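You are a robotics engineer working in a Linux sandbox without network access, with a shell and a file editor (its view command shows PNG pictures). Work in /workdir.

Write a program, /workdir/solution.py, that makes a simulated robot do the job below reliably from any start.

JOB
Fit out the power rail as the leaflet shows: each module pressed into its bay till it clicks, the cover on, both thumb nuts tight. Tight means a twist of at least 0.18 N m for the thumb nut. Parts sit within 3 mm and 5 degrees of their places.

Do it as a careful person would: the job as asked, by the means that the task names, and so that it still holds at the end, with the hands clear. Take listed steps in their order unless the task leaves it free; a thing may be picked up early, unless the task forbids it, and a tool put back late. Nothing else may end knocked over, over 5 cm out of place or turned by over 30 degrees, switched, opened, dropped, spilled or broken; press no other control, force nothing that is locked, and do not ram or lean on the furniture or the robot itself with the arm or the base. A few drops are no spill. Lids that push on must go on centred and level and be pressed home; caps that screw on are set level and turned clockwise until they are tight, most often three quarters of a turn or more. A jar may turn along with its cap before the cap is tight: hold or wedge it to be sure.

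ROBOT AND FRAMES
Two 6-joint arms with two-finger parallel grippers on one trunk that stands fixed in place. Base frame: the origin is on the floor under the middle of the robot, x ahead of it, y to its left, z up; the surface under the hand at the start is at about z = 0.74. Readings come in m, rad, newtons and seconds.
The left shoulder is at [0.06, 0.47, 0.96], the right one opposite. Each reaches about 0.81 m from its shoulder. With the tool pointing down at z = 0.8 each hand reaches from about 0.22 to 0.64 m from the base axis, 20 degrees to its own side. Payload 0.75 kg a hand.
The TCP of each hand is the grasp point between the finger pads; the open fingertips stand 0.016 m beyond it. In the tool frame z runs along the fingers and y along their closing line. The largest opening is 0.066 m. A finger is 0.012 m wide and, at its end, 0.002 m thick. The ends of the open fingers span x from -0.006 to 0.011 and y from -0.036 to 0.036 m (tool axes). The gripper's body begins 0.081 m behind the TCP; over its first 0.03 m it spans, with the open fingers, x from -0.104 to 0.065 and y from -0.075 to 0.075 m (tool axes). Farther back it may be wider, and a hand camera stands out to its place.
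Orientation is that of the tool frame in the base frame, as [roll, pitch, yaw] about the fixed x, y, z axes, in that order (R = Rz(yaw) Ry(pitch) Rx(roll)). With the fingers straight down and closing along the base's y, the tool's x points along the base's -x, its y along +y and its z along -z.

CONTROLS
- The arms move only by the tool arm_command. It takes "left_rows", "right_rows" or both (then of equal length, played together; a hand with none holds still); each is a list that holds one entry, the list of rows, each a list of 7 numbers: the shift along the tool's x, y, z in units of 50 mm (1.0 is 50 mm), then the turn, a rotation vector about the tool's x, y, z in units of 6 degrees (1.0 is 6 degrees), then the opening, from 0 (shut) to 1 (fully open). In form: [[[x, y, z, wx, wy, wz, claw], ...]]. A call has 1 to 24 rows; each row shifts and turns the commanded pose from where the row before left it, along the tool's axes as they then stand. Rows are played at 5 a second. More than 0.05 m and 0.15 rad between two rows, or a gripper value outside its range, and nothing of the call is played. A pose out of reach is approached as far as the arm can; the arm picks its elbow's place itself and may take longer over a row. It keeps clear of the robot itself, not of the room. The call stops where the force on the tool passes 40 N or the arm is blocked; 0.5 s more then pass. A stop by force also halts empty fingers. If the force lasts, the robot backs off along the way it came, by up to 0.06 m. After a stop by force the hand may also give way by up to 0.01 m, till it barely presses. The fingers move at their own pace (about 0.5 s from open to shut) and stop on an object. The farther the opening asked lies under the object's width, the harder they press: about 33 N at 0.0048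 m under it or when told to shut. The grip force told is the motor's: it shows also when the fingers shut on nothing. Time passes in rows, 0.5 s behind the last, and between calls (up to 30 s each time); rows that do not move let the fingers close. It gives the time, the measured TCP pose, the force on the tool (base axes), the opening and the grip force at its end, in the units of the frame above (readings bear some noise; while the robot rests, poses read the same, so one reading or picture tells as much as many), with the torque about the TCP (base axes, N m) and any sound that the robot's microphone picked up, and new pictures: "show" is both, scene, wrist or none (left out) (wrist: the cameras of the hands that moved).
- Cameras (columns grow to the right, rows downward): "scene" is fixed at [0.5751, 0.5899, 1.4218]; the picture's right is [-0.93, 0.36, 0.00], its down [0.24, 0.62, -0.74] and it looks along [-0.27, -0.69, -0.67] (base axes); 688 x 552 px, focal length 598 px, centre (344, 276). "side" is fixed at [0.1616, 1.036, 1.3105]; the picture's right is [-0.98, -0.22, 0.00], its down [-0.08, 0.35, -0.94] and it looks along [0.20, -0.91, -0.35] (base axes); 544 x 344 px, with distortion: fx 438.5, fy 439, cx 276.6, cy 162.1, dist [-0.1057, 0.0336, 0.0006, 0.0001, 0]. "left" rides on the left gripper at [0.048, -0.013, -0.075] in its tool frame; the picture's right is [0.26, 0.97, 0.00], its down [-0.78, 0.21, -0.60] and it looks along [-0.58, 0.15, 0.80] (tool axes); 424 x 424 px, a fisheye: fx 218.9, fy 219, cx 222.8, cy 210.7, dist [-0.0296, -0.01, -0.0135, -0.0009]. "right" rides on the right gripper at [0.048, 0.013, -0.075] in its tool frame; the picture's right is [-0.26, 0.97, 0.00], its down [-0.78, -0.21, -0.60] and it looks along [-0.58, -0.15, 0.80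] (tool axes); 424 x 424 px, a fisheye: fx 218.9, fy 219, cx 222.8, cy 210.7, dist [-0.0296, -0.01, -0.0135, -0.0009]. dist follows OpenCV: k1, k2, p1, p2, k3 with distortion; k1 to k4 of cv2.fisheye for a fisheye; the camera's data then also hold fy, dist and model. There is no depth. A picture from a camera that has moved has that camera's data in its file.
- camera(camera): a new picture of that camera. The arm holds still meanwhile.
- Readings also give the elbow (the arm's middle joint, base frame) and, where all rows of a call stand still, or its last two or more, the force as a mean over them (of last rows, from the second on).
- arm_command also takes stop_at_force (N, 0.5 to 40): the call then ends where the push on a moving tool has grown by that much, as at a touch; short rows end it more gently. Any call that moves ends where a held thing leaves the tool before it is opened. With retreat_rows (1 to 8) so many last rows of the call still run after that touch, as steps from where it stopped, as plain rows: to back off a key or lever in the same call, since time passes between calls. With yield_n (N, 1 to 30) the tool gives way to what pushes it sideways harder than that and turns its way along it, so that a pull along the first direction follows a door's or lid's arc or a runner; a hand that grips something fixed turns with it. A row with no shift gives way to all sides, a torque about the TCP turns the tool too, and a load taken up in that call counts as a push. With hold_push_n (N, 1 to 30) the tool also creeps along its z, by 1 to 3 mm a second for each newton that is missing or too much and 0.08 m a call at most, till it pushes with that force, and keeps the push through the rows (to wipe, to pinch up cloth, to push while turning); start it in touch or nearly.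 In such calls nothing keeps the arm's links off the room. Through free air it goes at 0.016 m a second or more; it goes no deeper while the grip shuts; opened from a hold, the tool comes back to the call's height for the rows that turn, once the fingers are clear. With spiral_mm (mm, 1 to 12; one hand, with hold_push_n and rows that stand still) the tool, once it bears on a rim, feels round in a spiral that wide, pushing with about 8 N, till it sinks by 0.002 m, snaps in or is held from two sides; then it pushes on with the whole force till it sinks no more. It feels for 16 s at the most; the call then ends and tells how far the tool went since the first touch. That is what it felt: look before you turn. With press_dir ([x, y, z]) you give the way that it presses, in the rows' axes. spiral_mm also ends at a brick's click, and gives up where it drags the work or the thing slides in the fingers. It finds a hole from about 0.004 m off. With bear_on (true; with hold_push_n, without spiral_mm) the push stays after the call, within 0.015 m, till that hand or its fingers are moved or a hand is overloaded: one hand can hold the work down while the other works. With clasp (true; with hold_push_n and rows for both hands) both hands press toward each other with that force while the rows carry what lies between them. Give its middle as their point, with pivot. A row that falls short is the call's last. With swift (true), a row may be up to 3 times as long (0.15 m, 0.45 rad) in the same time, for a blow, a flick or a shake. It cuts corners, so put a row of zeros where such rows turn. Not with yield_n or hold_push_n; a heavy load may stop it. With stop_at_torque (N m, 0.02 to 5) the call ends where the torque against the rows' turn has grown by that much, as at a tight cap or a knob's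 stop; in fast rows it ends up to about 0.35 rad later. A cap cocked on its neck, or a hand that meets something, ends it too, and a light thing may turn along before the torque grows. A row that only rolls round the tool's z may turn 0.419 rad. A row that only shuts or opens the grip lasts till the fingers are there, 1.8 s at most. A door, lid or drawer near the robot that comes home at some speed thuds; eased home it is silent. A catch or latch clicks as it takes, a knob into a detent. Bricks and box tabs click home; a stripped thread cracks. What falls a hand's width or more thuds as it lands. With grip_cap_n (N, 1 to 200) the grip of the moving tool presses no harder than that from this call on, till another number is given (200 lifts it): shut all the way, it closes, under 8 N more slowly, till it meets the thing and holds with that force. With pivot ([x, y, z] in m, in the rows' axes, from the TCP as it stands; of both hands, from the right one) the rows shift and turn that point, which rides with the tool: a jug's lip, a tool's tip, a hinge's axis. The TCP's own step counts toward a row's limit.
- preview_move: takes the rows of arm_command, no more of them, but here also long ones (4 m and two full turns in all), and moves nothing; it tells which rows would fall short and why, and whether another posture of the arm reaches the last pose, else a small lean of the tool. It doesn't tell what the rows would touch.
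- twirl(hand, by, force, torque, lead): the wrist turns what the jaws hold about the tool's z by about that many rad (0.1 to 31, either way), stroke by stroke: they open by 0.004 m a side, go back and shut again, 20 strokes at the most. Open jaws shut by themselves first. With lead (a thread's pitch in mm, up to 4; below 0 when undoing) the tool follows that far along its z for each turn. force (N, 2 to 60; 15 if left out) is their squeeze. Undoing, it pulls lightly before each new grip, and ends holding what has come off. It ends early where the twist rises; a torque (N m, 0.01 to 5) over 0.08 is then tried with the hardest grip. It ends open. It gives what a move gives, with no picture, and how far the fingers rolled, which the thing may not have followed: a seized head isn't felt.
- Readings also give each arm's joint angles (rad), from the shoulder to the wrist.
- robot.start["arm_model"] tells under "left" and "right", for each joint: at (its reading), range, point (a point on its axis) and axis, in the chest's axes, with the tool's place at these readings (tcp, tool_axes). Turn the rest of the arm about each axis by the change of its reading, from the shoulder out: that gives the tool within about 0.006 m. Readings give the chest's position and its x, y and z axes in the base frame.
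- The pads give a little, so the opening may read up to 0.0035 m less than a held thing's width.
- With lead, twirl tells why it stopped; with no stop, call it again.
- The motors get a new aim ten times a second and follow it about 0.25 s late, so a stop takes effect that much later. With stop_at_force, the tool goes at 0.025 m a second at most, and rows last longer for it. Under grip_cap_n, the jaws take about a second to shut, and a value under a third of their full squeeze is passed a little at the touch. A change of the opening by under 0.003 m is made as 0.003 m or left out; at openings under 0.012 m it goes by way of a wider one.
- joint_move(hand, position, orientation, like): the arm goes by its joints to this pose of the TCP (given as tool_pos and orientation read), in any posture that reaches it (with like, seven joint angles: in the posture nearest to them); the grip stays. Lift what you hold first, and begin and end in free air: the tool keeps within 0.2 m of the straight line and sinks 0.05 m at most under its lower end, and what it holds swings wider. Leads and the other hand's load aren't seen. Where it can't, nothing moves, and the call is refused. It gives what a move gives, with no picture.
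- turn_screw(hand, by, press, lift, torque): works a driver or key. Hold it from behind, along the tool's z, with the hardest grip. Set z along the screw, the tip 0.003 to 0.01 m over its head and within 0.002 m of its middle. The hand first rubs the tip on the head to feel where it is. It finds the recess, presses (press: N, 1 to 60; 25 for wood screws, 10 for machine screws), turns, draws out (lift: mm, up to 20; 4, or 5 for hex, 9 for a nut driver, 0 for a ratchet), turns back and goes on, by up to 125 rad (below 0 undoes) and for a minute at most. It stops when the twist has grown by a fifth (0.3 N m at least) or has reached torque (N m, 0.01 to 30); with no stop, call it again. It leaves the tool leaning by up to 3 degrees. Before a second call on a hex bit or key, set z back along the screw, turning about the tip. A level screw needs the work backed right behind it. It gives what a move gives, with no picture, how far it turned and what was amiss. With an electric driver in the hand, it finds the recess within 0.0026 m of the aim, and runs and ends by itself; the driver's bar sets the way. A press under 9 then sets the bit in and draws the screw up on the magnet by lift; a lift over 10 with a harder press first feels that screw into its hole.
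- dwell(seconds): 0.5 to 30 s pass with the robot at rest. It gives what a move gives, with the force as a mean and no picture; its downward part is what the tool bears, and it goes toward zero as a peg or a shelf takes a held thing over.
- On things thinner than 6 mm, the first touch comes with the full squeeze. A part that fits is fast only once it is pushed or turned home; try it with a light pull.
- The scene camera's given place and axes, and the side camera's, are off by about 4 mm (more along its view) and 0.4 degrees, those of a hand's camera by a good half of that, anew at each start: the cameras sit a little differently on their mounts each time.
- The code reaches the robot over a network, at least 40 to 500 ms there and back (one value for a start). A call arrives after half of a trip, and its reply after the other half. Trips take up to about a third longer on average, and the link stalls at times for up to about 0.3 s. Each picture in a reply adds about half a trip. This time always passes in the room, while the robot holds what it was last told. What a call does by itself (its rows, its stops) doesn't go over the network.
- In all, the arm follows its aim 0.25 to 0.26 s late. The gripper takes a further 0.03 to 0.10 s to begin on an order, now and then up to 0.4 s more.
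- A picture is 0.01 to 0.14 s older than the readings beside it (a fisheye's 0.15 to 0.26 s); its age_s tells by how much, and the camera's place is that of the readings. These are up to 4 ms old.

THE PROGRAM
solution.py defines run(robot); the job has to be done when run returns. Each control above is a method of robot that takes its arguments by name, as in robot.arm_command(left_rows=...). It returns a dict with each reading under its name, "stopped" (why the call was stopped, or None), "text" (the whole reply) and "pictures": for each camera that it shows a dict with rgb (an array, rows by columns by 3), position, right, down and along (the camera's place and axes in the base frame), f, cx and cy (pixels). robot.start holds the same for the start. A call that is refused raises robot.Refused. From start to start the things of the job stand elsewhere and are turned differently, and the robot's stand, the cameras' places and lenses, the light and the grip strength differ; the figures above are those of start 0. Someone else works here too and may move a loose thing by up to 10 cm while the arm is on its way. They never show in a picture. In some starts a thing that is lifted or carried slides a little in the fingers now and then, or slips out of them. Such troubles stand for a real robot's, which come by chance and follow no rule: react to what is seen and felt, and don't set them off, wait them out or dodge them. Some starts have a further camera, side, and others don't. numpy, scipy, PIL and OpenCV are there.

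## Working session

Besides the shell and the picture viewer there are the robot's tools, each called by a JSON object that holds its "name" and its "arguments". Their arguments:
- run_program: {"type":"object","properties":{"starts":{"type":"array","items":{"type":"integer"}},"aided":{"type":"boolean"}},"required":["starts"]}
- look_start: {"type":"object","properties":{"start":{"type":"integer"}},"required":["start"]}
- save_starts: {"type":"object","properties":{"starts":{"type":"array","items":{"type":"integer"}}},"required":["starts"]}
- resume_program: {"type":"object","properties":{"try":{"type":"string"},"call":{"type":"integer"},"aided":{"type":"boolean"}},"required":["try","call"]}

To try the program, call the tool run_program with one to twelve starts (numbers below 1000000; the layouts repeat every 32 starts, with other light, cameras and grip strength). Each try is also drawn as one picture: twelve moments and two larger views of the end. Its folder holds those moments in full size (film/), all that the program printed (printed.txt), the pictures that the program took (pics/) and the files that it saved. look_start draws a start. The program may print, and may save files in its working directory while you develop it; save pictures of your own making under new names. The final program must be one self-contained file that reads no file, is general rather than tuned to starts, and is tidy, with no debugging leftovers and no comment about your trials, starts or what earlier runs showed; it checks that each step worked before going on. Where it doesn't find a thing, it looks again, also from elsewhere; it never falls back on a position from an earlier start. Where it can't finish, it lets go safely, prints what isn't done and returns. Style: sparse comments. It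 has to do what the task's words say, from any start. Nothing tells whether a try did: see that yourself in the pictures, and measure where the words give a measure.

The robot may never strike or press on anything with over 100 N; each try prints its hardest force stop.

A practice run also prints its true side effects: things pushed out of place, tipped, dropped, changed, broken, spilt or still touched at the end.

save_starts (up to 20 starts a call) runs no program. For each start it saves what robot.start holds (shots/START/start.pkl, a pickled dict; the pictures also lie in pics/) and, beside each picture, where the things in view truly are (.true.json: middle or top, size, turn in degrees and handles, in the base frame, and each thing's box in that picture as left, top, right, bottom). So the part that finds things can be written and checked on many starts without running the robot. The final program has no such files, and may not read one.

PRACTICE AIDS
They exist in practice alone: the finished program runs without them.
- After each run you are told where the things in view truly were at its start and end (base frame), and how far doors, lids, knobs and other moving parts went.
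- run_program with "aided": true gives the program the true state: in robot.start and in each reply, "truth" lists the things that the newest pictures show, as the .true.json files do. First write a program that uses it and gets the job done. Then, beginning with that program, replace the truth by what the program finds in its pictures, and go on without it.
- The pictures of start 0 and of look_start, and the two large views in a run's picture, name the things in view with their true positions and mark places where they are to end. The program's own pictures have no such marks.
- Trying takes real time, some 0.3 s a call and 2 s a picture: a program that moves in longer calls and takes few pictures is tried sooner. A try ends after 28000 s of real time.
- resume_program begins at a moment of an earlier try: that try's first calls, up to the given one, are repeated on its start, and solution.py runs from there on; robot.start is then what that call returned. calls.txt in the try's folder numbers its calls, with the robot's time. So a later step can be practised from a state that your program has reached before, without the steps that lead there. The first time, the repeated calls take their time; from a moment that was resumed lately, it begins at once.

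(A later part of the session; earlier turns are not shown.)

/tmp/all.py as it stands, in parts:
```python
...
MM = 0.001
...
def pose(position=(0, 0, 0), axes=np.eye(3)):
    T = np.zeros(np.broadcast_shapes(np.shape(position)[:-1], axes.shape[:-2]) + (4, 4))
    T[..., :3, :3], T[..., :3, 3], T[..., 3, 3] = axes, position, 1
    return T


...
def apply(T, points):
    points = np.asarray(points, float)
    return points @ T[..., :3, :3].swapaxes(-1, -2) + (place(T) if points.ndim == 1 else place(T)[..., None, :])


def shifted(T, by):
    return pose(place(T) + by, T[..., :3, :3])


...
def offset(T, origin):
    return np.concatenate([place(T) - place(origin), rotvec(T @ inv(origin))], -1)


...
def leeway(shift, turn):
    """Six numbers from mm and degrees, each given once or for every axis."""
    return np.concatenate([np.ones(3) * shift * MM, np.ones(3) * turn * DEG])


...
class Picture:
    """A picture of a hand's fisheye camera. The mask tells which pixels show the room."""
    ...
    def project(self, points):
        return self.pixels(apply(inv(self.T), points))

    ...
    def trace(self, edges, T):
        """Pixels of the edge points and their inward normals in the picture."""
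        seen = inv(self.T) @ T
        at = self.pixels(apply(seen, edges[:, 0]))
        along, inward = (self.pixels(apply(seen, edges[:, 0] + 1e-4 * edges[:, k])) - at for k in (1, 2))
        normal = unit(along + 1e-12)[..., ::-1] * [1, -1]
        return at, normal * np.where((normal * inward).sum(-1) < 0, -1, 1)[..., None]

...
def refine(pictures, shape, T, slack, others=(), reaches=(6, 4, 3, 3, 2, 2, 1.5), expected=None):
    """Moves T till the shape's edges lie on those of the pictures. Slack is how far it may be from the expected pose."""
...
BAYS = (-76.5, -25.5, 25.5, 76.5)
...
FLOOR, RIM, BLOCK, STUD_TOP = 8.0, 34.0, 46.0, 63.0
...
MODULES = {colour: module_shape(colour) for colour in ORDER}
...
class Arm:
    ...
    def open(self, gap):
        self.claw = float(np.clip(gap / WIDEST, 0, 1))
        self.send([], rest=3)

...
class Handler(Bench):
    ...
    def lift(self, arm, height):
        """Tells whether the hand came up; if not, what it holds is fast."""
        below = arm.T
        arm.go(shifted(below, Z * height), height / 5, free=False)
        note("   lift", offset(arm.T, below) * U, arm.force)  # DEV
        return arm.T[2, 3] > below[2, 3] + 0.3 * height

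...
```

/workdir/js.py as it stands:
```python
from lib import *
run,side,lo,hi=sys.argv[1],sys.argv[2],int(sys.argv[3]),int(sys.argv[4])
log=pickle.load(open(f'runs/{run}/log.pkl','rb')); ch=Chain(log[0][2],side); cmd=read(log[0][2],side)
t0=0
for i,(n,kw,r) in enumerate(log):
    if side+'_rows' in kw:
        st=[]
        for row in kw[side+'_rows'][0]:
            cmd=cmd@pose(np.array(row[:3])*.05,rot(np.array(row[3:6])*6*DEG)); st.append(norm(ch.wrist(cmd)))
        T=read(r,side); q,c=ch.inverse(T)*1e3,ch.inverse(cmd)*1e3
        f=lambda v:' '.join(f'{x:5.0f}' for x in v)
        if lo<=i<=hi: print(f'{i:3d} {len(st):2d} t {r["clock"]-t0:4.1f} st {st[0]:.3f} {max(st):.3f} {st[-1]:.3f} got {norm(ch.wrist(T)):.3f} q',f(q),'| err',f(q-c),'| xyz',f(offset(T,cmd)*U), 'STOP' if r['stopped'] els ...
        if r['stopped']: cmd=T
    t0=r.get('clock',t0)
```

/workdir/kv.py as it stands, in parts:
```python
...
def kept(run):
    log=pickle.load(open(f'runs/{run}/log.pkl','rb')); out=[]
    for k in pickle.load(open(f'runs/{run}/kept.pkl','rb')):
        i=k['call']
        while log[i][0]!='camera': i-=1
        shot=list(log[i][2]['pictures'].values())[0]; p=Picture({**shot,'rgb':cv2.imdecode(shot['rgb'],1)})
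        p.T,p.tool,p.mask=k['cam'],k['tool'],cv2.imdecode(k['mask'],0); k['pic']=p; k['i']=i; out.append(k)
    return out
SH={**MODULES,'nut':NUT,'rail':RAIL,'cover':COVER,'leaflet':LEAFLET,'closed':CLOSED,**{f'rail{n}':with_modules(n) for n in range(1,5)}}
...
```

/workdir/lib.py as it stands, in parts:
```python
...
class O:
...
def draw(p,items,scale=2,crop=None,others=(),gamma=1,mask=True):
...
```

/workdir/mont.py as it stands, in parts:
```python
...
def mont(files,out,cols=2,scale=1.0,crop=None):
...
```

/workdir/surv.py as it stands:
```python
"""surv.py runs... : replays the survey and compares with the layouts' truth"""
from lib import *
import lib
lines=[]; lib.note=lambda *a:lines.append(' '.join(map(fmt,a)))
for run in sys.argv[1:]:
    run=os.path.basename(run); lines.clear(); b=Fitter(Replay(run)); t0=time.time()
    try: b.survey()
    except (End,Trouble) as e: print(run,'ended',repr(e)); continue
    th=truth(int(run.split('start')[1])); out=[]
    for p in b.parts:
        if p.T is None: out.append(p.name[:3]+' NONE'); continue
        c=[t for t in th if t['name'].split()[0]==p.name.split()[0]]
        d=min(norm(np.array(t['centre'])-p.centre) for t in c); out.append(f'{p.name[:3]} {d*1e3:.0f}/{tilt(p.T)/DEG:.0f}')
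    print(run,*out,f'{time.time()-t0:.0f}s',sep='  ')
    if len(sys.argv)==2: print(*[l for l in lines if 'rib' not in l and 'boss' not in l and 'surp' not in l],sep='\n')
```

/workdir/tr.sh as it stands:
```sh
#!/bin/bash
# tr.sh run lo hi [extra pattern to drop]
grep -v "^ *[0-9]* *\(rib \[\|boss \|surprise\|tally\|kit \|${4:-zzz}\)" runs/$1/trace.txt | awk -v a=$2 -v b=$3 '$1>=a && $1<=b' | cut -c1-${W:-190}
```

```bash
cd /workdir
W=160 ./tr.sh 028_start66 95 175 "  step\|  level\|  start\|  end\|at grasp" | head -60; echo; W=160 ./tr.sh 028_start95 20 34; W=160 ./tr.sh 028_start95 218 240
```

```text
  99 grip 0.85 0.85 76.41 [-0.75 -0.01 0.02 0.02 -0.92 -0.16] [-0.03 0.01 -0.04 -0.01 -0.09 -0.01] gap 43.90
  99    corners [-8.83 -9.78 -8.84 -9.80]
 102 fingertips left 0.12 70.00 20.00
 105 rail 0.80 365.79 [-1.88 1.03 -0.57 0.15 0.26 0.42]
 105 in bay 0.77 100.01 [0.13 0.50 16.2 -1.51 0.81 -0.05]
 111 push 15.00 0 [-1.15 -0.33 -0.44 0.31 0.31 -0.09] [-2.78 1.25 9.74] -2.97
 112 push 22.00 0 [-1.46 -0.07 -6.44 0.48 0.50 -0.18] [1.30 -1.92 16.7] 2.19
 113   TEXT heard: snap
 113 push 29.00 0 [-0.28 -0.42 -8.44 0.39 0.23 -0.20] [3.17 -3.05 22.8] 4.37
 115 CHECKPOINT done1
 117 sight white module 0.74 97.38 contrast 0.59 (587.8 216.4 775.2 tilt 0.8 yaw -110.2) moved [0.50 0.21 0.26]
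 117 plan white module left 0.52 lean 60.00 closing [-1.00 0.00 0.00] rests 740
 121 sight white module 0.78 93.08 contrast -0.06 (588.7 217.9 775.1 tilt 0.3 yaw -110.2) moved [0.87 1.49 -0.17]
 126 gap 43.90 [2.30 -0.45 5.76 -0.16 -0.79 0.32] [-0.44 0.41 -0.89]
 128 grip 0.63 0.76 42.00 [-0.23 0.04 -0.59 0.06 0.28 -0.15] [0.97 -0.01 -0.10 -0.04 2.74 0.09] gap 43.90
 128 next 0.00 3.19
 130 grip 0.66 0.72 42.00 [-0.02 0.13 -0.59 0.04 -0.26 -0.05] [-0.83 0.02 0.08 0.03 -2.32 -0.07] gap 43.90
 130 rail 0.64 305.75 [0.26 0.52 0.33 0.00 0.23 -0.01]
 138 grip 0.67 0.74 41.00 [-0.21 0.03 0.81 -0.04 -0.24 0.22] [-0.60 0.09 -0.07 -0.05 -1.64 0.06] gap 43.90
 138 rail 0.70 314.17 [0.06 -0.10 0.04 -0.04 0.19 -0.04]
 147 grip 0.55 0.82 42.00 [-0.26 -0.19 4.15 0.04 0.04 -0.07] [-1.73 0.15 0.11 -0.17 -4.88 0.20] gap 43.90
 147 rail 0.68 326.44 [0.31 -0.20 0.21 -0.03 0.05 0.05]
 154 grip 0.67 0.67 37.28 [1.11 -0.15 1.46 0.03 0.96 -0.01] [-0.13 -0.01 0.25 -0.02 0.06 0.03] gap 43.90
 154    corners [-5.70 -6.02 -6.02 -6.34]
 157 fingertips left 0.26 50.00 25.00
 159 rail 0.80 355.53 [-0.58 -0.42 -0.39 0.03 0.03 -0.07]
 159 in bay 0.23 79.98 [-0.02 -0.03 2.51 0.08 -0.36 -0.17]
 159 TROUBLE the white module is not in its bay
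 160    lift [0.17 0.56 42.3 0.09 -0.22 0.08] [-1.20 1.30 -1.90]
 164 rail from afar 0.85 420.05 [0.79 -0.86 -0.63 -0.01 -0.49 -0.03]
 166 sight white module 0.51 85.78 contrast 0.64 (548.5 47.3 788.1 tilt 23.7 yaw -87.9) moved [-7.16 0.89 -8.27]
 166 TROUBLE no hand can press there
 170 rail from afar 0.85 423.31 [-1.27 0.61 -0.66 0.04 -0.25 -0.00]
 172 sight white module 0.58 89.64 contrast 0.57 (549.9 46.3 791.5 tilt 30.8 yaw 89.4) moved [-4.53 -0.64 2.16]
 172 plan white module left inf lean 70.00 closing [0.00 1.00 0.00] rests 740
 172 TROUBLE no hand can press there

  26 blue module candidate [354.5 157.6 773.0] 3 0.82 216.75 0.93 (352.6 157.5 774.2 tilt 0.7 yaw 102.0)
  26 red module candidate [394.8 -294.7 773.0] 3 0.85 217.01 0.95 (395.5 -306.7 775.1 tilt 0.2 yaw -0.6)
  26 white module candidate [555.0 220.0 773.0] 3 0.81 218.86 0.61 (537.1 215.1 773.9 tilt 0.8 yaw 78.1)
  26 white module candidate [490.7 -307.5 773.0] 3 0.84 226.82 0.51 (477.4 -307.4 775.0 tilt 0.6 yaw -98.6)
  26 thumb nut candidate [561.8 71.9 760.0] 3 0.74 32.25 0.43 (565.4 67.0 750.3 tilt 4.5 yaw -117.7)
  26 thumb nut candidate [561.8 71.9 760.0] 3 0.62 17.82 0.43 (568.8 65.5 746.8 tilt 97.9 yaw 80.0)
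  26 thumb nut candidate [327.2 -246.2 760.0] 3 0.77 64.88 0.72 (328.1 -245.9 751.9 tilt 15.3 yaw -99.4)
  28 sight thumb nut 0.75 46.01 contrast 1.02 (566.8 66.8 750.7 tilt 3.5 yaw -117.8) moved [1.36 -0.15 0.40]
  28 plan thumb nut left inf lean 172.50 closing [0.00 1.00 0.00] rests 1512
  28 plan thumb nut left inf lean 172.50 closing [0.00 1.00 0.00] rests 1512
  28 CHECKPOINT survey
  31 sight red module 0.85 108.15 contrast 0.92 (396.6 -305.9 774.2 tilt 0.3 yaw -0.7) moved [1.14 0.77 -0.91]
  31 plan red module right 0.46 lean 50.00 closing [0.00 1.00 0.00] rests 620
  34 sight red module 0.84 105.10 contrast 0.94 (395.7 -306.9 774.2 tilt 0.5 yaw -0.5) moved [-0.92 -0.93 0.06]
 220 sight thumb nut 0.77 22.24 contrast 0.94 (566.7 66.9 749.5 tilt 2.6 yaw -39.2) moved [-0.15 0.18 0.13]
 220 plan thumb nut left inf lean 172.50 closing [0.00 1.00 0.00] rests 2268
 220 TROUBLE no hand can press there
 221    lift [-1.57 1.54 34.5 0.55 0.79 0.15] [1.20 -1.00 -3.10]
 226 rail from afar 0.88 345.77 [0.25 0.44 0.73 -0.16 -0.24 0.16]
 229 sight thumb nut 0.80 41.19 contrast 0.63 (566.9 65.6 748.4 tilt 1.3 yaw 33.7) moved [0.28 -1.36 -1.15]
 229 plan thumb nut left inf lean 172.50 closing [0.00 1.00 0.00] rests 2268
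 229 TROUBLE no hand can press there
 230    lift [-0.92 0.82 33.1 0.44 1.00 0.49] [0.50 1.00 -3.40]
 235 rail from afar 0.93 420.78 [-0.23 -0.57 -0.62 -0.14 -0.59 -0.10]
 238 sight thumb nut 0.78 23.23 contrast 0.90 (567.0 66.6 748.6 tilt 0.9 yaw -118.3) moved [0.10 1.00 0.22]
 238 plan thumb nut left inf lean 172.50 closing [0.00 1.00 0.00] rests 2268
 238 TROUBLE no hand can press there
 239    lift [-1.42 2.07 32.8 0.90 1.06 0.08] [1.40 0.00 -3.20]
```

```bash
cd /workdir && python3 kv.py 028_start66 118 170 1
```

```text
(no output)
```

View /workdir/v/a.png

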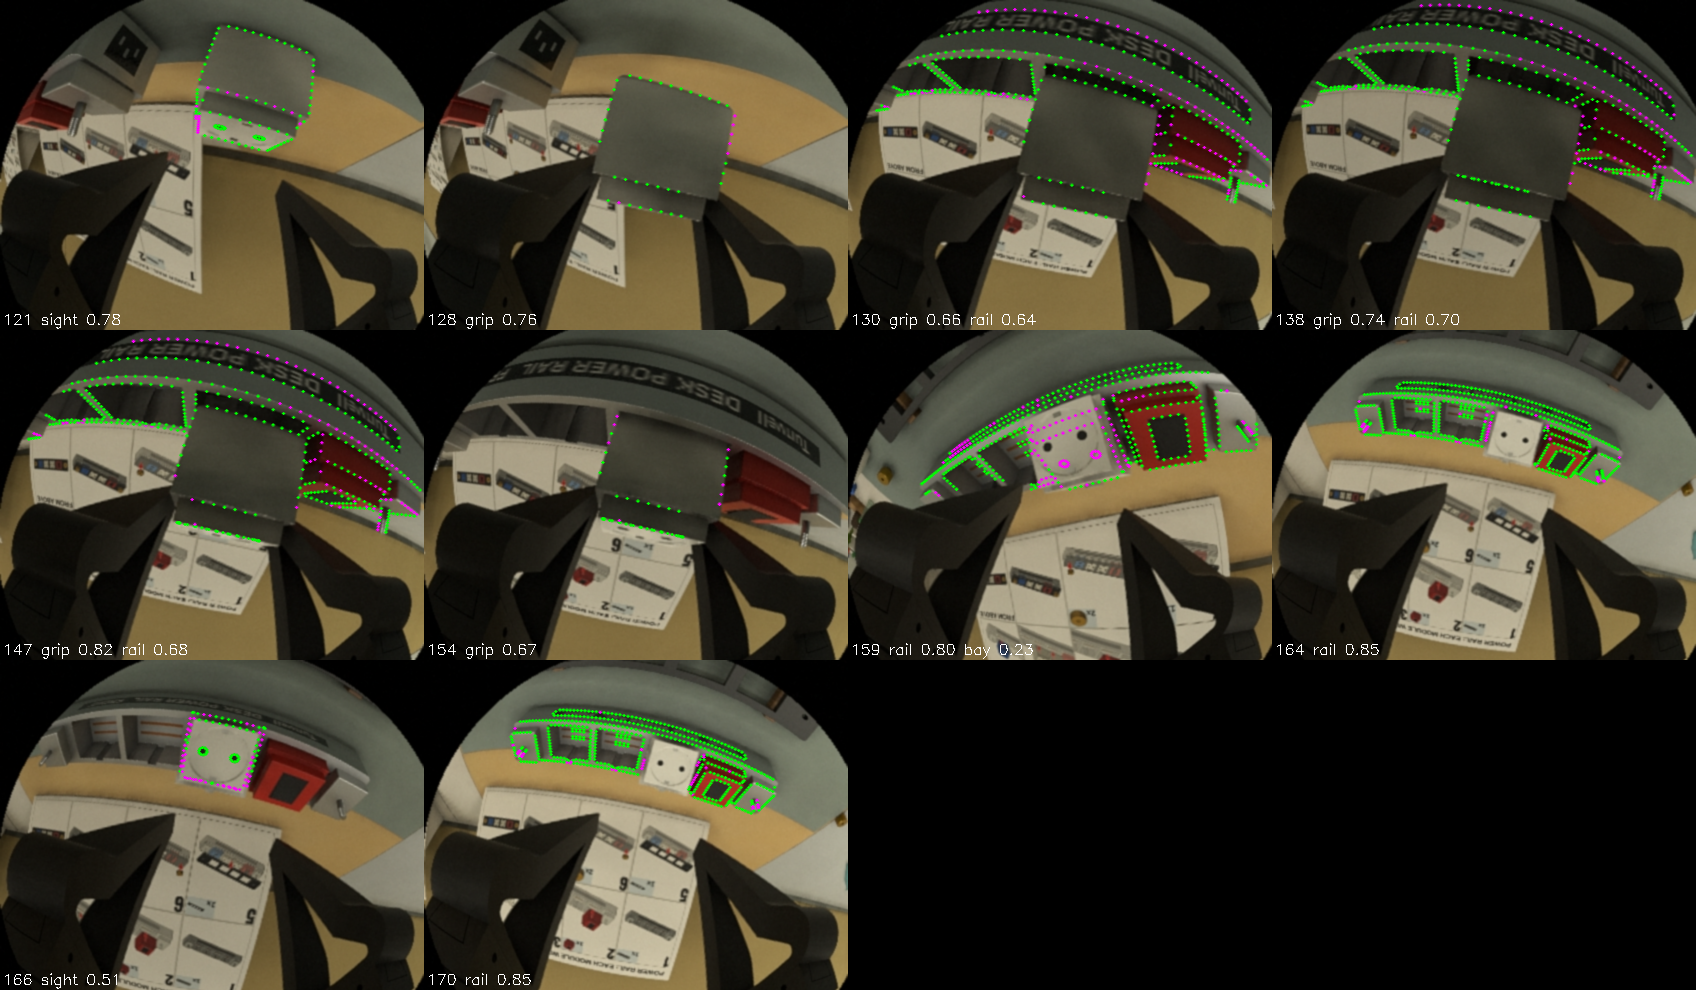

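```bash
cd /workdir && cat > t.py <<'E'
from kv import *
K=kept('028_start66'); ims=[]
for i in (159,166):
    k=[k for k in K if k['i']==i][-1]; o=[O(SH[n],T) for n,T in k['others'] if n in SH]
    rail=[x.T for x in o if len(x.shape.boxes)>8][0]; home=rail@pose(np.array([BAYS[1],0,FLOOR])*MM)
    best=None
    for h in range(0,24,3):
        f=refine([k['pic']],MODULES['white'],shifted(home,Z*h*MM),leeway((.8,.8,3),(1.2,1.2,.6)),o)
        g=refine([k['pic']],MODULES['white'],shifted(home,Z*h*MM),leeway(3,4),o)
        print(i,h,round(f.score,2),round(f.count),offset(f.T,home)*U,'|',round(g.score,2),offset(g.T,home)*U)
        if best is None or g.score>best.score: best=g
    u,v=k['pic'].project(apply(best.T,[0,0,.035]))
    ims+=[draw(k['pic'],[],4,(u,v,55),mask=False),draw(k['pic'],[(MODULES['white'],best.T)],4,(u,v,55),o,mask=False)]
mont(ims,'v/a.png',4)
E
python3 t.py
```

```text
159 0 0.24 80 [-0.23  0.01  0.31 -0.24 -0.47 -0.01] | 0.28 [-1.34  0.15  2.44  0.43 -2.13  0.65]
159 3 0.22 80 [ 0.04 -0.05  2.36  0.17  0.14  0.01] | 0.27 [-0.3  -0.43  1.04 -0.15  3.67  0.24]
159 6 0.19 83 [ 0.2  -0.08  4.72  0.41  0.92  0.11] | 0.2 [-0.93  0.13  4.45 -0.01  2.77  1.83]
159 9 0.16 86 [-0.2   0.04  8.07 -0.02 -0.55 -0.14] | 0.16 [-0.28  0.16  7.98  0.18 -0.45 -0.36]
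159 12 0.16 89 [-0.08  0.24 13.5  -0.64  0.02  0.02] | 0.17 [ 0.5   0.99 13.16  1.63  0.09 -2.38]
159 15 0.16 89 [-0.    0.35 13.81 -0.56 -0.14  0.06] | 0.17 [-0.78  1.27 14.53  1.82  0.36 -3.03]
159 18 0.2 96 [ 0.23  0.39 20.09 -0.75  0.41  0.02] | 0.23 [-0.04 -0.02 20.2  -1.72  0.71 -0.96]
159 21 0.18 96 [ 0.16  0.13 20.16 -0.53  0.51  0.13] | 0.22 [-0.35 -0.03 20.51 -1.52  0.77 -0.46]
166 0 0.2 75 [-0.07  0.31 -1.08 -0.49  0.04 -0.04] | 0.32 [ 0.58 -2.92 -1.32 -4.4  -0.8  -5.69]
166 3 0.17 77 [-0.03  0.01  2.98  0.38 -0.12 -0.09] | 0.23 [-0.62 -0.6   2.52  0.14  3.03 -1.03]
166 6 0.16 79 [-0.09  0.05  6.46  0.07 -0.04  0.01] | 0.18 [-0.48  0.92  6.03  0.79  0.74  1.57]
166 9 0.19 82 [ 0.09  0.25 12.02 -0.32  0.18 -0.02] | 0.2 [ 1.73  1.37  8.62  2.52  0.57 -1.3 ]
166 12 0.19 82 [-0.04  0.24 12.38 -0.28  0.02  0.04] | 0.2 [ 1.18  1.33 11.9   1.74 -1.    0.12]
166 15 0.2 82 [-0.27  0.2  12.92 -0.17 -0.39  0.04] | 0.23 [-1.02 -0.36 13.39 -0.9   0.26  1.26]
166 18 0.23 86 [ 0.09  0.85 19.16 -0.53  0.12 -0.04] | 0.24 [ 1.18  1.76 17.39  0.75  0.38  2.28]
166 21 0.19 86 [-0.16  0.54 20.69 -0.58 -0.32 -0.11] | 0.35 [ 1.15  0.12 22.27 -0.9  -4.07 -2.56]
```

View /workdir/v/a.png

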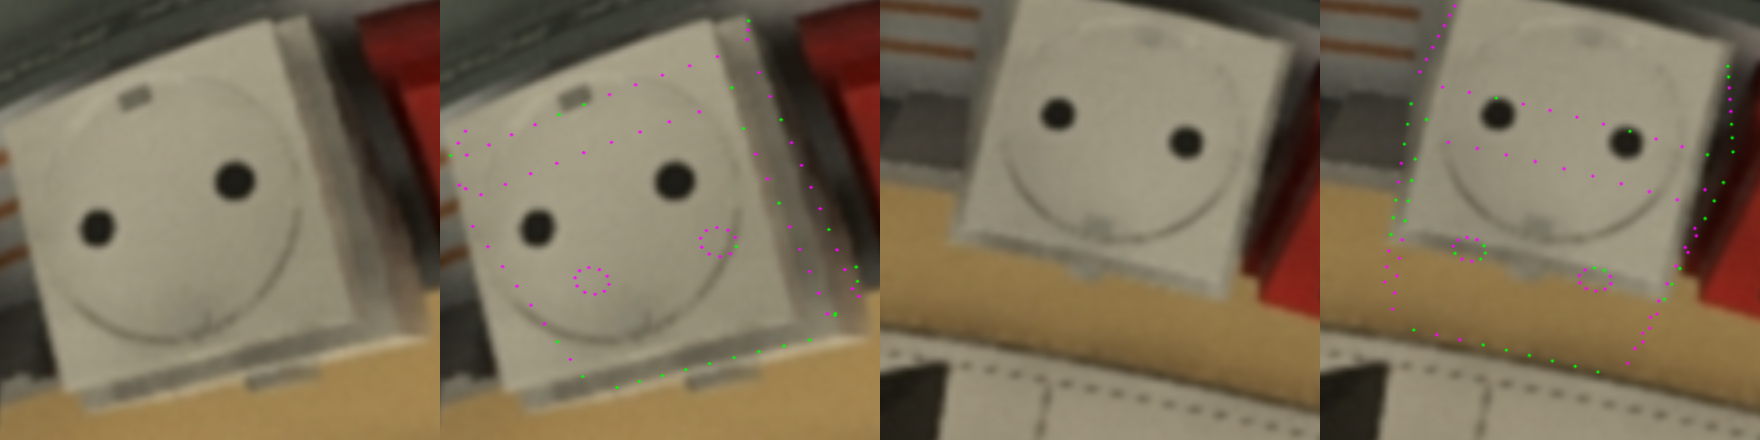

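```bash
cd /workdir && cat > ins.py <<'E'
"""ins.py globs : one line for each insertion"""
import glob,re,sys
for g in sys.argv[1:]:
  for f in sorted(glob.glob(f'runs/{g}/trace.txt')):
    plan=None; tries=[]; 
    for l in open(f):
        w=l.replace('[',' ').replace(']',' ').split()
        if len(w)<3: continue
        if w[1]=='plan' and w[3]=='module': plan=(w[2],w[4],w[7],'x' if abs(float(w[9]))>.5 else 'y'); tries=[]
        if w[1]=='end' and plan: tries.append(f'{-float(w[4]):.0f}')
        if w[1]=='corners' and plan: tries[-1]+=f'({max(map(float,w[2:6])):.0f},{min(map(float,w[2:6])):.0f})'
        if (w[1:3]==['in','bay'] or w[1]=='TROUBLE') and plan and tries:
            print(f[5:-10].replace('_start',':'),w[0],*plan,' '.join(tries),'->',(f'{w[3]} h{w[7]}' if w[1]=='in' else ' '.join(w[5:]))); plan=None
E
python3 ins.py '025*' '027*' '028*' > v/ins.txt; awk '{n=0; for(i=7;$i!="->";i++)n++; k=$6" "int($5); c[k]++; if(n==1 && $(i+1)+0>0.4)ok[k]++} END{for(k in c) print k, ok[k]+0 "/" c[k]}' v/ins.txt | sort -k1,1 -k2n; grep -v "[xy] [0-9]*(-\([7-9]\|1[0-9]\),-[0-9]*) ->" v/ins.txt
```

```text
x 10 4/5
x 20 0/1
x 30 3/3
x 40 2/2
x 50 4/5
x 60 9/12
y 10 1/1
y 20 3/6
y 30 5/7
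y 40 9/12
y 50 12/14
y 60 1/2
027:71 122 white right 30.00 y 8(-6,-10) -> 0.67 h18.0
027:71 256 white right 20.00 y 2 3 3 3 -> does not go into its bay
027:73 195 blue right 60.00 y 9(-3,-9) 6(-5,-6) -> 0.75 h18.8
027:74 115 red left 40.00 y 6(-2,-10) 9(-9,-9) -> 0.80 h16.7
027:74 187 white right 50.00 y 8(-4,-10) -> 0.49 h18.6
027:74 247 blue right 40.00 y 3 9(-7,-12) -> 0.79 h18.2
027:85 229 blue right 50.00 y 4 8(-6,-9) -> 0.71 h18.6
027:86 76 red right 50.00 x 0 8(-8,-8) -> 0.65 h18.5
027:86 115 white right 60.00 x 8(-5,-8) -> 0.78 h18.7
027:86 181 white right 60.00 x 1 2 9(-7,-9) -> 0.78 h18.0
027:86 249 blue right 40.00 y 2 9(-8,-8) -> 0.76 h17.7
028:66 105 red left 20.00 x 0 1 -1 9(-9,-10) -> 0.77 h16.2
028:66 159 white left 60.00 x 2 3 4(-6,-6) -> 0.23 h2.51
028:72 134 white right 20.00 y 4 -2 -> does not go into its bay
028:75 205 blue right 30.00 y 1 7(-10,-11) -> 0.82 h15.3
028:77 159 white left 10.00 x 1 -1 -0 -0 -> does not go into its bay
028:77 223 white left 20.00 y 1 2 3 3 -> does not go into its bay
028:77 289 white right 40.00 y 8(-6,-10) -> 0.71 h19.1
028:78 200 blue left 60.00 x 2 8(-8,-9) -> 0.76 h17.6
028:82 87 white left 60.00 y 9(-6,-10) -> 0.71 h17.2
028:82 193 blue right 50.00 y 1 9(-8,-9) -> 0.73 h16.9
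028:91 267 blue right 30.00 y -0 8(-8,-9) -> 0.75 h17.5
```

```bash
cd /workdir && grep -v "surprise\|  step\|  level\|at grasp\| rail \| gap 4[0-9.]* \[" runs/028_start77/trace.txt | awk '$1>=108 && $1<=290' | grep -v " grip .*-0.0[0-9]\] gap\|  start\|lift" | cut -c1-140 | head -80; echo;  grep "rib \[\|tally\|plan white\|TROUBLE" runs/028_start72/trace.txt | awk '$1>=26 && $1<=175' | cut -c1-140
```

```text
 109 push 15.00 0 [-0.44 0.78 -1.59 0.07 0.31 -0.28] [0.97 -0.19 15.2] 0.90
 110   TEXT heard: snap
 110 push 22.00 0 [-1.43 0.37 -7.78 0.41 0.54 -0.31] [1.43 -0.96 15.8] 1.72
 112 CHECKPOINT done1
 114 sight white module 0.79 97.54 contrast 0.64 (531.9 295.0 774.2 tilt 0.7 yaw -64.1) moved [0.75 0.18 1.24]
 114    rib [0.09 0.13 0.25] 150.90 [-0.05 0.51 0.86]
 114    tally 0.87 (531.9 295.0 774.2 tilt 0.0 yaw -64.1)
 114 plan white module left 0.01 lean 10.00 closing [1.00 -0.00 0.00] rests 604
 118 sight white module 0.72 95.49 contrast 0.54 (531.8 295.7 774.3 tilt 0.2 yaw -63.7) moved [-0.09 0.69 0.08]
 118    tally 0.87 (531.8 295.7 774.3 tilt 0.0 yaw -63.7)
 125 grip 0.69 0.69 79.37 [0.34 0.11 -0.42 -0.28 0.44 0.05] [0.06 -0.01 0.04 0.01 0.09 0.03] gap 44.10
 125 next 1.00 3.01
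 133    end [0.37 1.33 -0.69 0.40 -0.17 -0.28] [-9.50 9.60 6.80]
 141    end [1.25 2.48 0.73 0.48 -0.29 0.32] [-8.70 8.80 6.00]
 144 grip 0.65 0.69 83.21 [0.49 0.02 -0.31 -0.02 1.06 -0.10] [0.38 -0.02 0.14 0.05 0.63 0.01] gap 44.10
 148    end [0.50 2.24 0.00 0.43 0.14 -0.07] [-10.0 9.70 5.90]
 151 grip 0.47 0.65 82.58 [-0.12 0.05 -0.01 0.02 0.97 0.17] [1.58 -0.17 -0.00 0.16 2.07 -0.21] gap 44.10
 157    end [0.57 2.24 0.11 0.22 0.10 -0.11] [-12.1 11.4 7.70]
 159 TROUBLE the white module does not go into its bay
 163 put down (380.1 287.0 772.5 tilt 0.2 yaw 75.0) [1.23 -1.29 3.14 -0.32 -0.34 0.85] [-7.70 6.00 8.50]
 172 sight white module 0.75 100.40 contrast 0.59 (385.1 305.2 775.3 tilt 0.5 yaw -105.6) moved [4.96 18.2 2.78]
 172    tally 0.30 (385.1 305.2 775.3 tilt 0.0 yaw -105.5)
 172 plan white module left 0.02 lean 10.00 closing [-0.00 -1.00 0.00] rests 604
 175 sight white module 0.77 95.05 contrast 0.60 (387.9 314.0 774.8 tilt 0.9 yaw -106.2) moved [2.84 8.71 -0.52]
 175    tally 0.30 (387.9 314.0 774.8 tilt 0.0 yaw -106.2)
 175 plan white module left 0.05 lean 20.00 closing [0.00 1.00 0.00] rests 604
 179 sight white module 0.81 101.48 contrast 0.65 (387.6 314.6 774.6 tilt 0.7 yaw -105.9) moved [-0.31 0.63 -0.18]
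 179    tally 0.30 (387.6 314.6 774.6 tilt 0.0 yaw -105.9)
 186 next 0.00 3.01
 194    end [1.47 1.22 -0.51 0.09 -0.10 0.15] [-10.0 5.30 5.70]
 197 grip 0.36 0.70 83.87 [-1.13 -0.07 0.51 0.10 0.50 -0.26] [4.51 -0.09 -0.57 0.05 5.48 0.03] gap 44.10
 203    end [1.81 0.29 -1.70 -0.13 -0.09 0.18] [-7.20 4.00 3.80]
 206 grip 0.58 0.63 81.40 [0.67 0.20 -0.20 -0.07 2.38 0.18] [0.64 -0.06 -0.62 -0.05 0.63 0.02] gap 44.10
 212    end [2.18 1.36 -2.67 -0.01 -0.73 0.24] [-2.60 2.30 15.3]
 221    end [1.55 0.92 -2.94 -0.14 -0.66 0.51] [-2.30 2.30 13.5]
 223 TROUBLE the white module does not go into its bay
 225   STOP stopped in row 11 (left hand): the held thing left the tool; the commanded pose is now the measured one
 225 TROUBLE the white module slipped out
 232 sight white module 0.74 110.39 contrast 0.68 (508.3 284.2 774.5 tilt 0.5 yaw -75.6) moved [-4.75 1.88 1.67]
 232    tally 0.30 (508.3 284.2 774.5 tilt 0.0 yaw 104.4)
 232 plan white module left 0.14 lean 10.00 closing [-0.00 -1.00 0.00] rests 604
 235 sight white module 0.70 93.70 contrast 0.65 (507.6 284.2 775.3 tilt 0.5 yaw 103.9) moved [-0.79 0.05 0.82]
 235    tally 0.30 (507.6 284.2 775.3 tilt 0.0 yaw 103.9)
 240 grip 0.71 0.71 81.76 [-0.28 0.03 0.87 -0.03 0.07 -0.28] [-0.01 -0.01 0.07 -0.00 0.05 0.03] gap 44.10
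 240 next 0.01 3.01
 248    end [1.20 -0.88 -8.28 0.06 0.02 0.08] [-9.90 7.40 0.70]
 249 grip 0.62 0.67 71.88 [0.41 -0.02 -1.27 0.12 -0.34 0.04] [-1.69 0.17 0.37 0.02 -1.90 0.08] gap 44.10
 249    corners [-6.90 -6.76 -7.18 -7.04]
 252 fingertips left 0.03 50.00 10.00
 254 in bay 0.60 87.76 [0.05 -0.55 19.0 0.82 1.19 -0.14]
 259 push 15.00 0 [0.44 2.01 0.45 0.67 0.14 0.12] [4.06 -1.87 10.7] 4.31
 260 push 22.00 0 [0.79 1.74 -3.16 0.31 -0.08 0.17] [5.13 -2.97 18.6] 5.83
 261 push 29.00 0 [0.61 2.76 -5.47 0.59 0.15 -0.05] [0.97 1.35 21.0] -0.13
 262   TEXT heard: snap
 262 push 36.00 0 [1.64 1.68 -8.47 0.20 -0.19 0.01] [7.17 -4.05 27.5] 8.09
 264 CHECKPOINT done2
 267 sight white module 0.76 98.44 contrast 0.54 (419.2 -178.9 774.3 tilt 0.4 yaw 76.4) moved [1.11 -0.19 1.90]
 267    rib [0.87 0.26 0.26] 147.21 [-0.05 0.50 0.87]
 267    tally 1.17 (419.2 -178.9 774.3 tilt 0.0 yaw 76.4)
 267 plan white module right 1.85 lean 40.00 closing [-0.00 -1.00 0.00] rests 752
 270 sight white module 0.81 101.43 contrast 0.56 (418.0 -179.6 774.1 tilt 0.2 yaw 76.7) moved [-1.16 -0.74 -0.23]
 270    tally 1.17 (418.0 -179.6 774.1 tilt 0.0 yaw 76.7)
 275 grip 0.81 0.81 68.84 [-0.35 -0.03 0.24 0.06 -0.15 -0.11] [-0.01 -0.00 0.01 0.01 -0.02 0.01] gap 44.10
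 275 next 1.55 3.15
 283    end [2.09 0.39 -7.96 -0.15 -0.28 -0.15] [-12.1 -11.4 4.20]
 284 grip 0.46 0.77 62.78 [1.18 -0.40 -0.45 -0.03 -0.88 0.09] [-3.74 0.50 1.91 -0.09 -4.06 0.25] gap 44.10
 284    corners [-5.63 -5.98 -9.29 -9.65]
 287 fingertips right 0.38 140.00 35.00
 289 in bay 0.71 96.40 [0.30 0.12 19.1 -1.19 3.31 -0.13]

  26    rib [0.49 0.79 0.53] 519.72 [0.76 0.36 0.54]
  26    rib [0.79 0.67 0.57] 421.02 [0.80 0.31 0.51]
  26    rib [0.67 0.21 0.47] 284.95 [0.28 0.45 0.85]
  26    rib [0.54 0.18 0.41] 336.19 [0.51 0.47 0.72]
  26    rib [0.41 0.40 0.71] 654.78 [-0.87 0.34 0.36]
  26    rib [0.59 0.27 0.32] 302.46 [-0.27 0.39 0.88]
  29    rib [0.88 0.23 0.16] 149.42 [0.13 0.54 0.83]
  29    tally 1.48 (568.5 -312.6 767.3 tilt 12.4 yaw 129.9)
  32    tally 1.48 (567.3 -314.7 767.9 tilt 12.9 yaw 129.6)
  64    rib [0.73 0.16 0.22] 147.38 [-0.06 0.50 0.86]
  64    tally 1.12 (539.4 150.3 773.7 tilt 0.0 yaw 6.1)
  64 plan white module left 1.16 lean 40.00 closing [-0.00 -1.00 0.00] rests 720
  68    tally 1.12 (539.0 151.1 772.8 tilt 0.0 yaw 6.6)
 105    tally 0.00 (322.1 -305.1 768.4 tilt 12.5 yaw 57.2)
 105 plan white module right 0.13 lean 20.00 closing [0.00 1.00 0.00] rests 768
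 108    tally 0.00 (321.7 -305.0 768.6 tilt 11.9 yaw 57.3)
 134 TROUBLE the white module does not go into its bay
 146    rib [0.82 0.18 0.09] 148.31 [0.06 0.48 0.87]
 146    tally 1.29 (443.6 -219.6 773.0 tilt 0.0 yaw 74.5)
 146 plan white module right 0.04 lean 20.00 closing [0.00 1.00 0.00] rests 776
 149    tally 1.29 (443.2 -219.9 772.5 tilt 0.0 yaw 74.7)
```

```bash
cd /workdir && W=130 ./tr.sh 028_start77 125 158; python3 js.py 028_start77 left 128 141; python3 kv.py 028_start77 125 160 1
```

```text
 125 grip 0.69 0.69 79.37 [0.34 0.11 -0.42 -0.28 0.44 0.05] [0.06 -0.01 0.04 0.01 0.09 0.03] gap 44.10
 125 next 1.00 3.01
 127 grip 0.60 0.61 79.06 [-0.28 -0.20 -0.20 0.19 -0.48 0.02] [-0.02 -0.02 -0.14 0.01 -0.09 -0.01] gap 44.10
 127 rail 0.75 251.71 [0.63 0.11 0.10 -0.15 -0.01 -0.08]
 130    start [0.23 0.48 -3.99 0.15 0.32 0.34]
 131    step [0.24 1.85 0.17 3.23 -3.07 -0.57] [-7.20 6.10 5.20]
 132    step [0.06 0.19 -0.96 2.69 -3.29 0.04] [-7.50 5.90 4.60]
 133    level [0.37 1.33 -0.69 0.40 -0.17 -0.28] [-9.50 9.60 6.80]
 133    end [0.37 1.33 -0.69 0.40 -0.17 -0.28] [-9.50 9.60 6.80]
 136 grip 0.50 0.62 80.54 [-0.55 0.00 -1.04 0.15 0.03 -0.15] [2.41 0.10 0.97 0.05 3.65 -0.06] gap 44.10
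 136 rail 0.76 244.52 [0.17 -0.09 -0.42 -0.14 0.00 0.01]
 138    start [-0.29 0.32 0.72 0.24 0.23 0.10]
 139    step [-0.09 2.65 1.32 3.20 -3.55 -0.39] [-7.90 4.90 4.20]
 140    step [0.29 1.96 0.60 3.01 -3.32 0.00] [-7.10 6.60 6.50]
 141    level [1.25 2.48 0.73 0.48 -0.29 0.32] [-8.70 8.80 6.00]
 141    end [1.25 2.48 0.73 0.48 -0.29 0.32] [-8.70 8.80 6.00]
 144 grip 0.65 0.69 83.21 [0.49 0.02 -0.31 -0.02 1.06 -0.10] [0.38 -0.02 0.14 0.05 0.63 0.01] gap 44.10
 144 rail 0.73 249.42 [-0.20 -0.09 0.23 -0.18 -0.02 0.04]
 145    start [0.04 0.35 0.19 -0.01 -0.32 -0.07]
 146    step [0.01 2.99 0.58 3.30 -3.38 -0.65] [-6.70 6.20 4.90]
 147    step [0.09 1.49 -0.24 2.69 -3.36 -0.32] [-9.20 7.50 5.00]
 148    level [0.50 2.24 0.00 0.43 0.14 -0.07] [-10.0 9.70 5.90]
 148    end [0.50 2.24 0.00 0.43 0.14 -0.07] [-10.0 9.70 5.90]
 151 grip 0.47 0.65 82.58 [-0.12 0.05 -0.01 0.02 0.97 0.17] [1.58 -0.17 -0.00 0.16 2.07 -0.21] gap 44.10
 151 rail 0.74 251.02 [0.01 0.06 -0.11 -0.17 -0.03 0.02]
 154    start [-0.24 0.40 -0.14 0.17 0.12 -0.23]
 155    step [0.24 1.51 0.22 2.84 -3.27 -0.10] [-8.50 7.50 3.70]
 156    step [0.43 0.73 -0.51 2.72 -3.26 -0.21] [-9.00 7.40 4.30]
 157    level [0.57 2.24 0.11 0.22 0.10 -0.11] [-12.1 11.4 7.70]
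 157    end [0.57 2.24 0.11 0.22 0.10 -0.11] [-12.1 11.4 7.70]
128  2 t  1.6 st 0.539 0.539 0.539 got 0.540 q  -724   791  1140    76  1001  2377 | err     1    40    -5     0     7     9 | xyz    -3     4   -22     2     2    -0 
129  2 t  1.1 st 0.541 0.541 0.541 got 0.541 q  -725   792  1130    74  1005  2375 | err     7    40    -2    -2    10     6 | xyz    -2     7   -23     2     2     0 
130  2 t  1.1 st 0.540 0.540 0.540 got 0.541 q  -726   801  1133    75  1004  2375 | err     7     6    -7    -0     6     7 | xyz     3     3    -1     0     0     0 
131 10 t  2.6 st 0.539 0.539 0.539 got 0.539 q  -730   800  1142    92   998  2379 | err     4    -7    -2     5     3     2 | xyz     3     2     5     0    -0    -0 
132  7 t  2.1 st 0.538 0.539 0.539 got 0.539 q  -729   801  1142    83  1002  2374 | err    -1    -4    -1     3     7     7 | xyz    -0     0     3     0    -0    -0 
133  5 t  1.7 st 0.544 0.557 0.557 got 0.556 q  -733   864  1013    88  1134  2391 | err     7   -13     6     3     2     4 | xyz     3     3     6    -0    -0     0 
134  4 t  1.4 st 0.557 0.558 0.558 got 0.558 q  -735   858   994    85  1159  2391 | err     4    48    -3    -1     7     5 | xyz    -3     6   -27     2     2     0 
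135  2 t  1.1 st 0.557 0.557 0.557 got 0.558 q  -734   858   998    84  1165  2393 | err     0    45    -8    -3     2     6 | xyz    -3     2   -24     1     2    -0 
137  2 t  1.6 st 0.549 0.549 0.549 got 0.552 q  -711   838  1045    16  1098  2431 | err    -1    55   -27     2    22    -4 | xyz    -3     2   -24     2     2     0 
138  2 t  1.3 st 0.549 0.549 0.549 got 0.550 q  -709   828  1058    15  1094  2433 | err    -0    45   -11     1    12    -1 | xyz    -3     3   -23     2     2     0 
139 13 t  3.2 st 0.548 0.548 0.548 got 0.549 q  -709   830  1073    23  1073  2438 | err     1    -9    -1    -2     2     4 | xyz     1    -1     6    -0    -0    -0 
140  8 t  2.3 st 0.547 0.548 0.548 got 0.550 q  -711   835  1065    25  1082  2429 | err     5    -3    -9     7    11     6 | xyz     4     3     4     0    -0    -0 
141  5 t  1.7 st 0.554 0.566 0.566 got 0.567 q  -716   909   916    33  1227  2427 | err     6    -5    -8    -4     9     3 | xyz     3     2     5    -0    -0     0 
```

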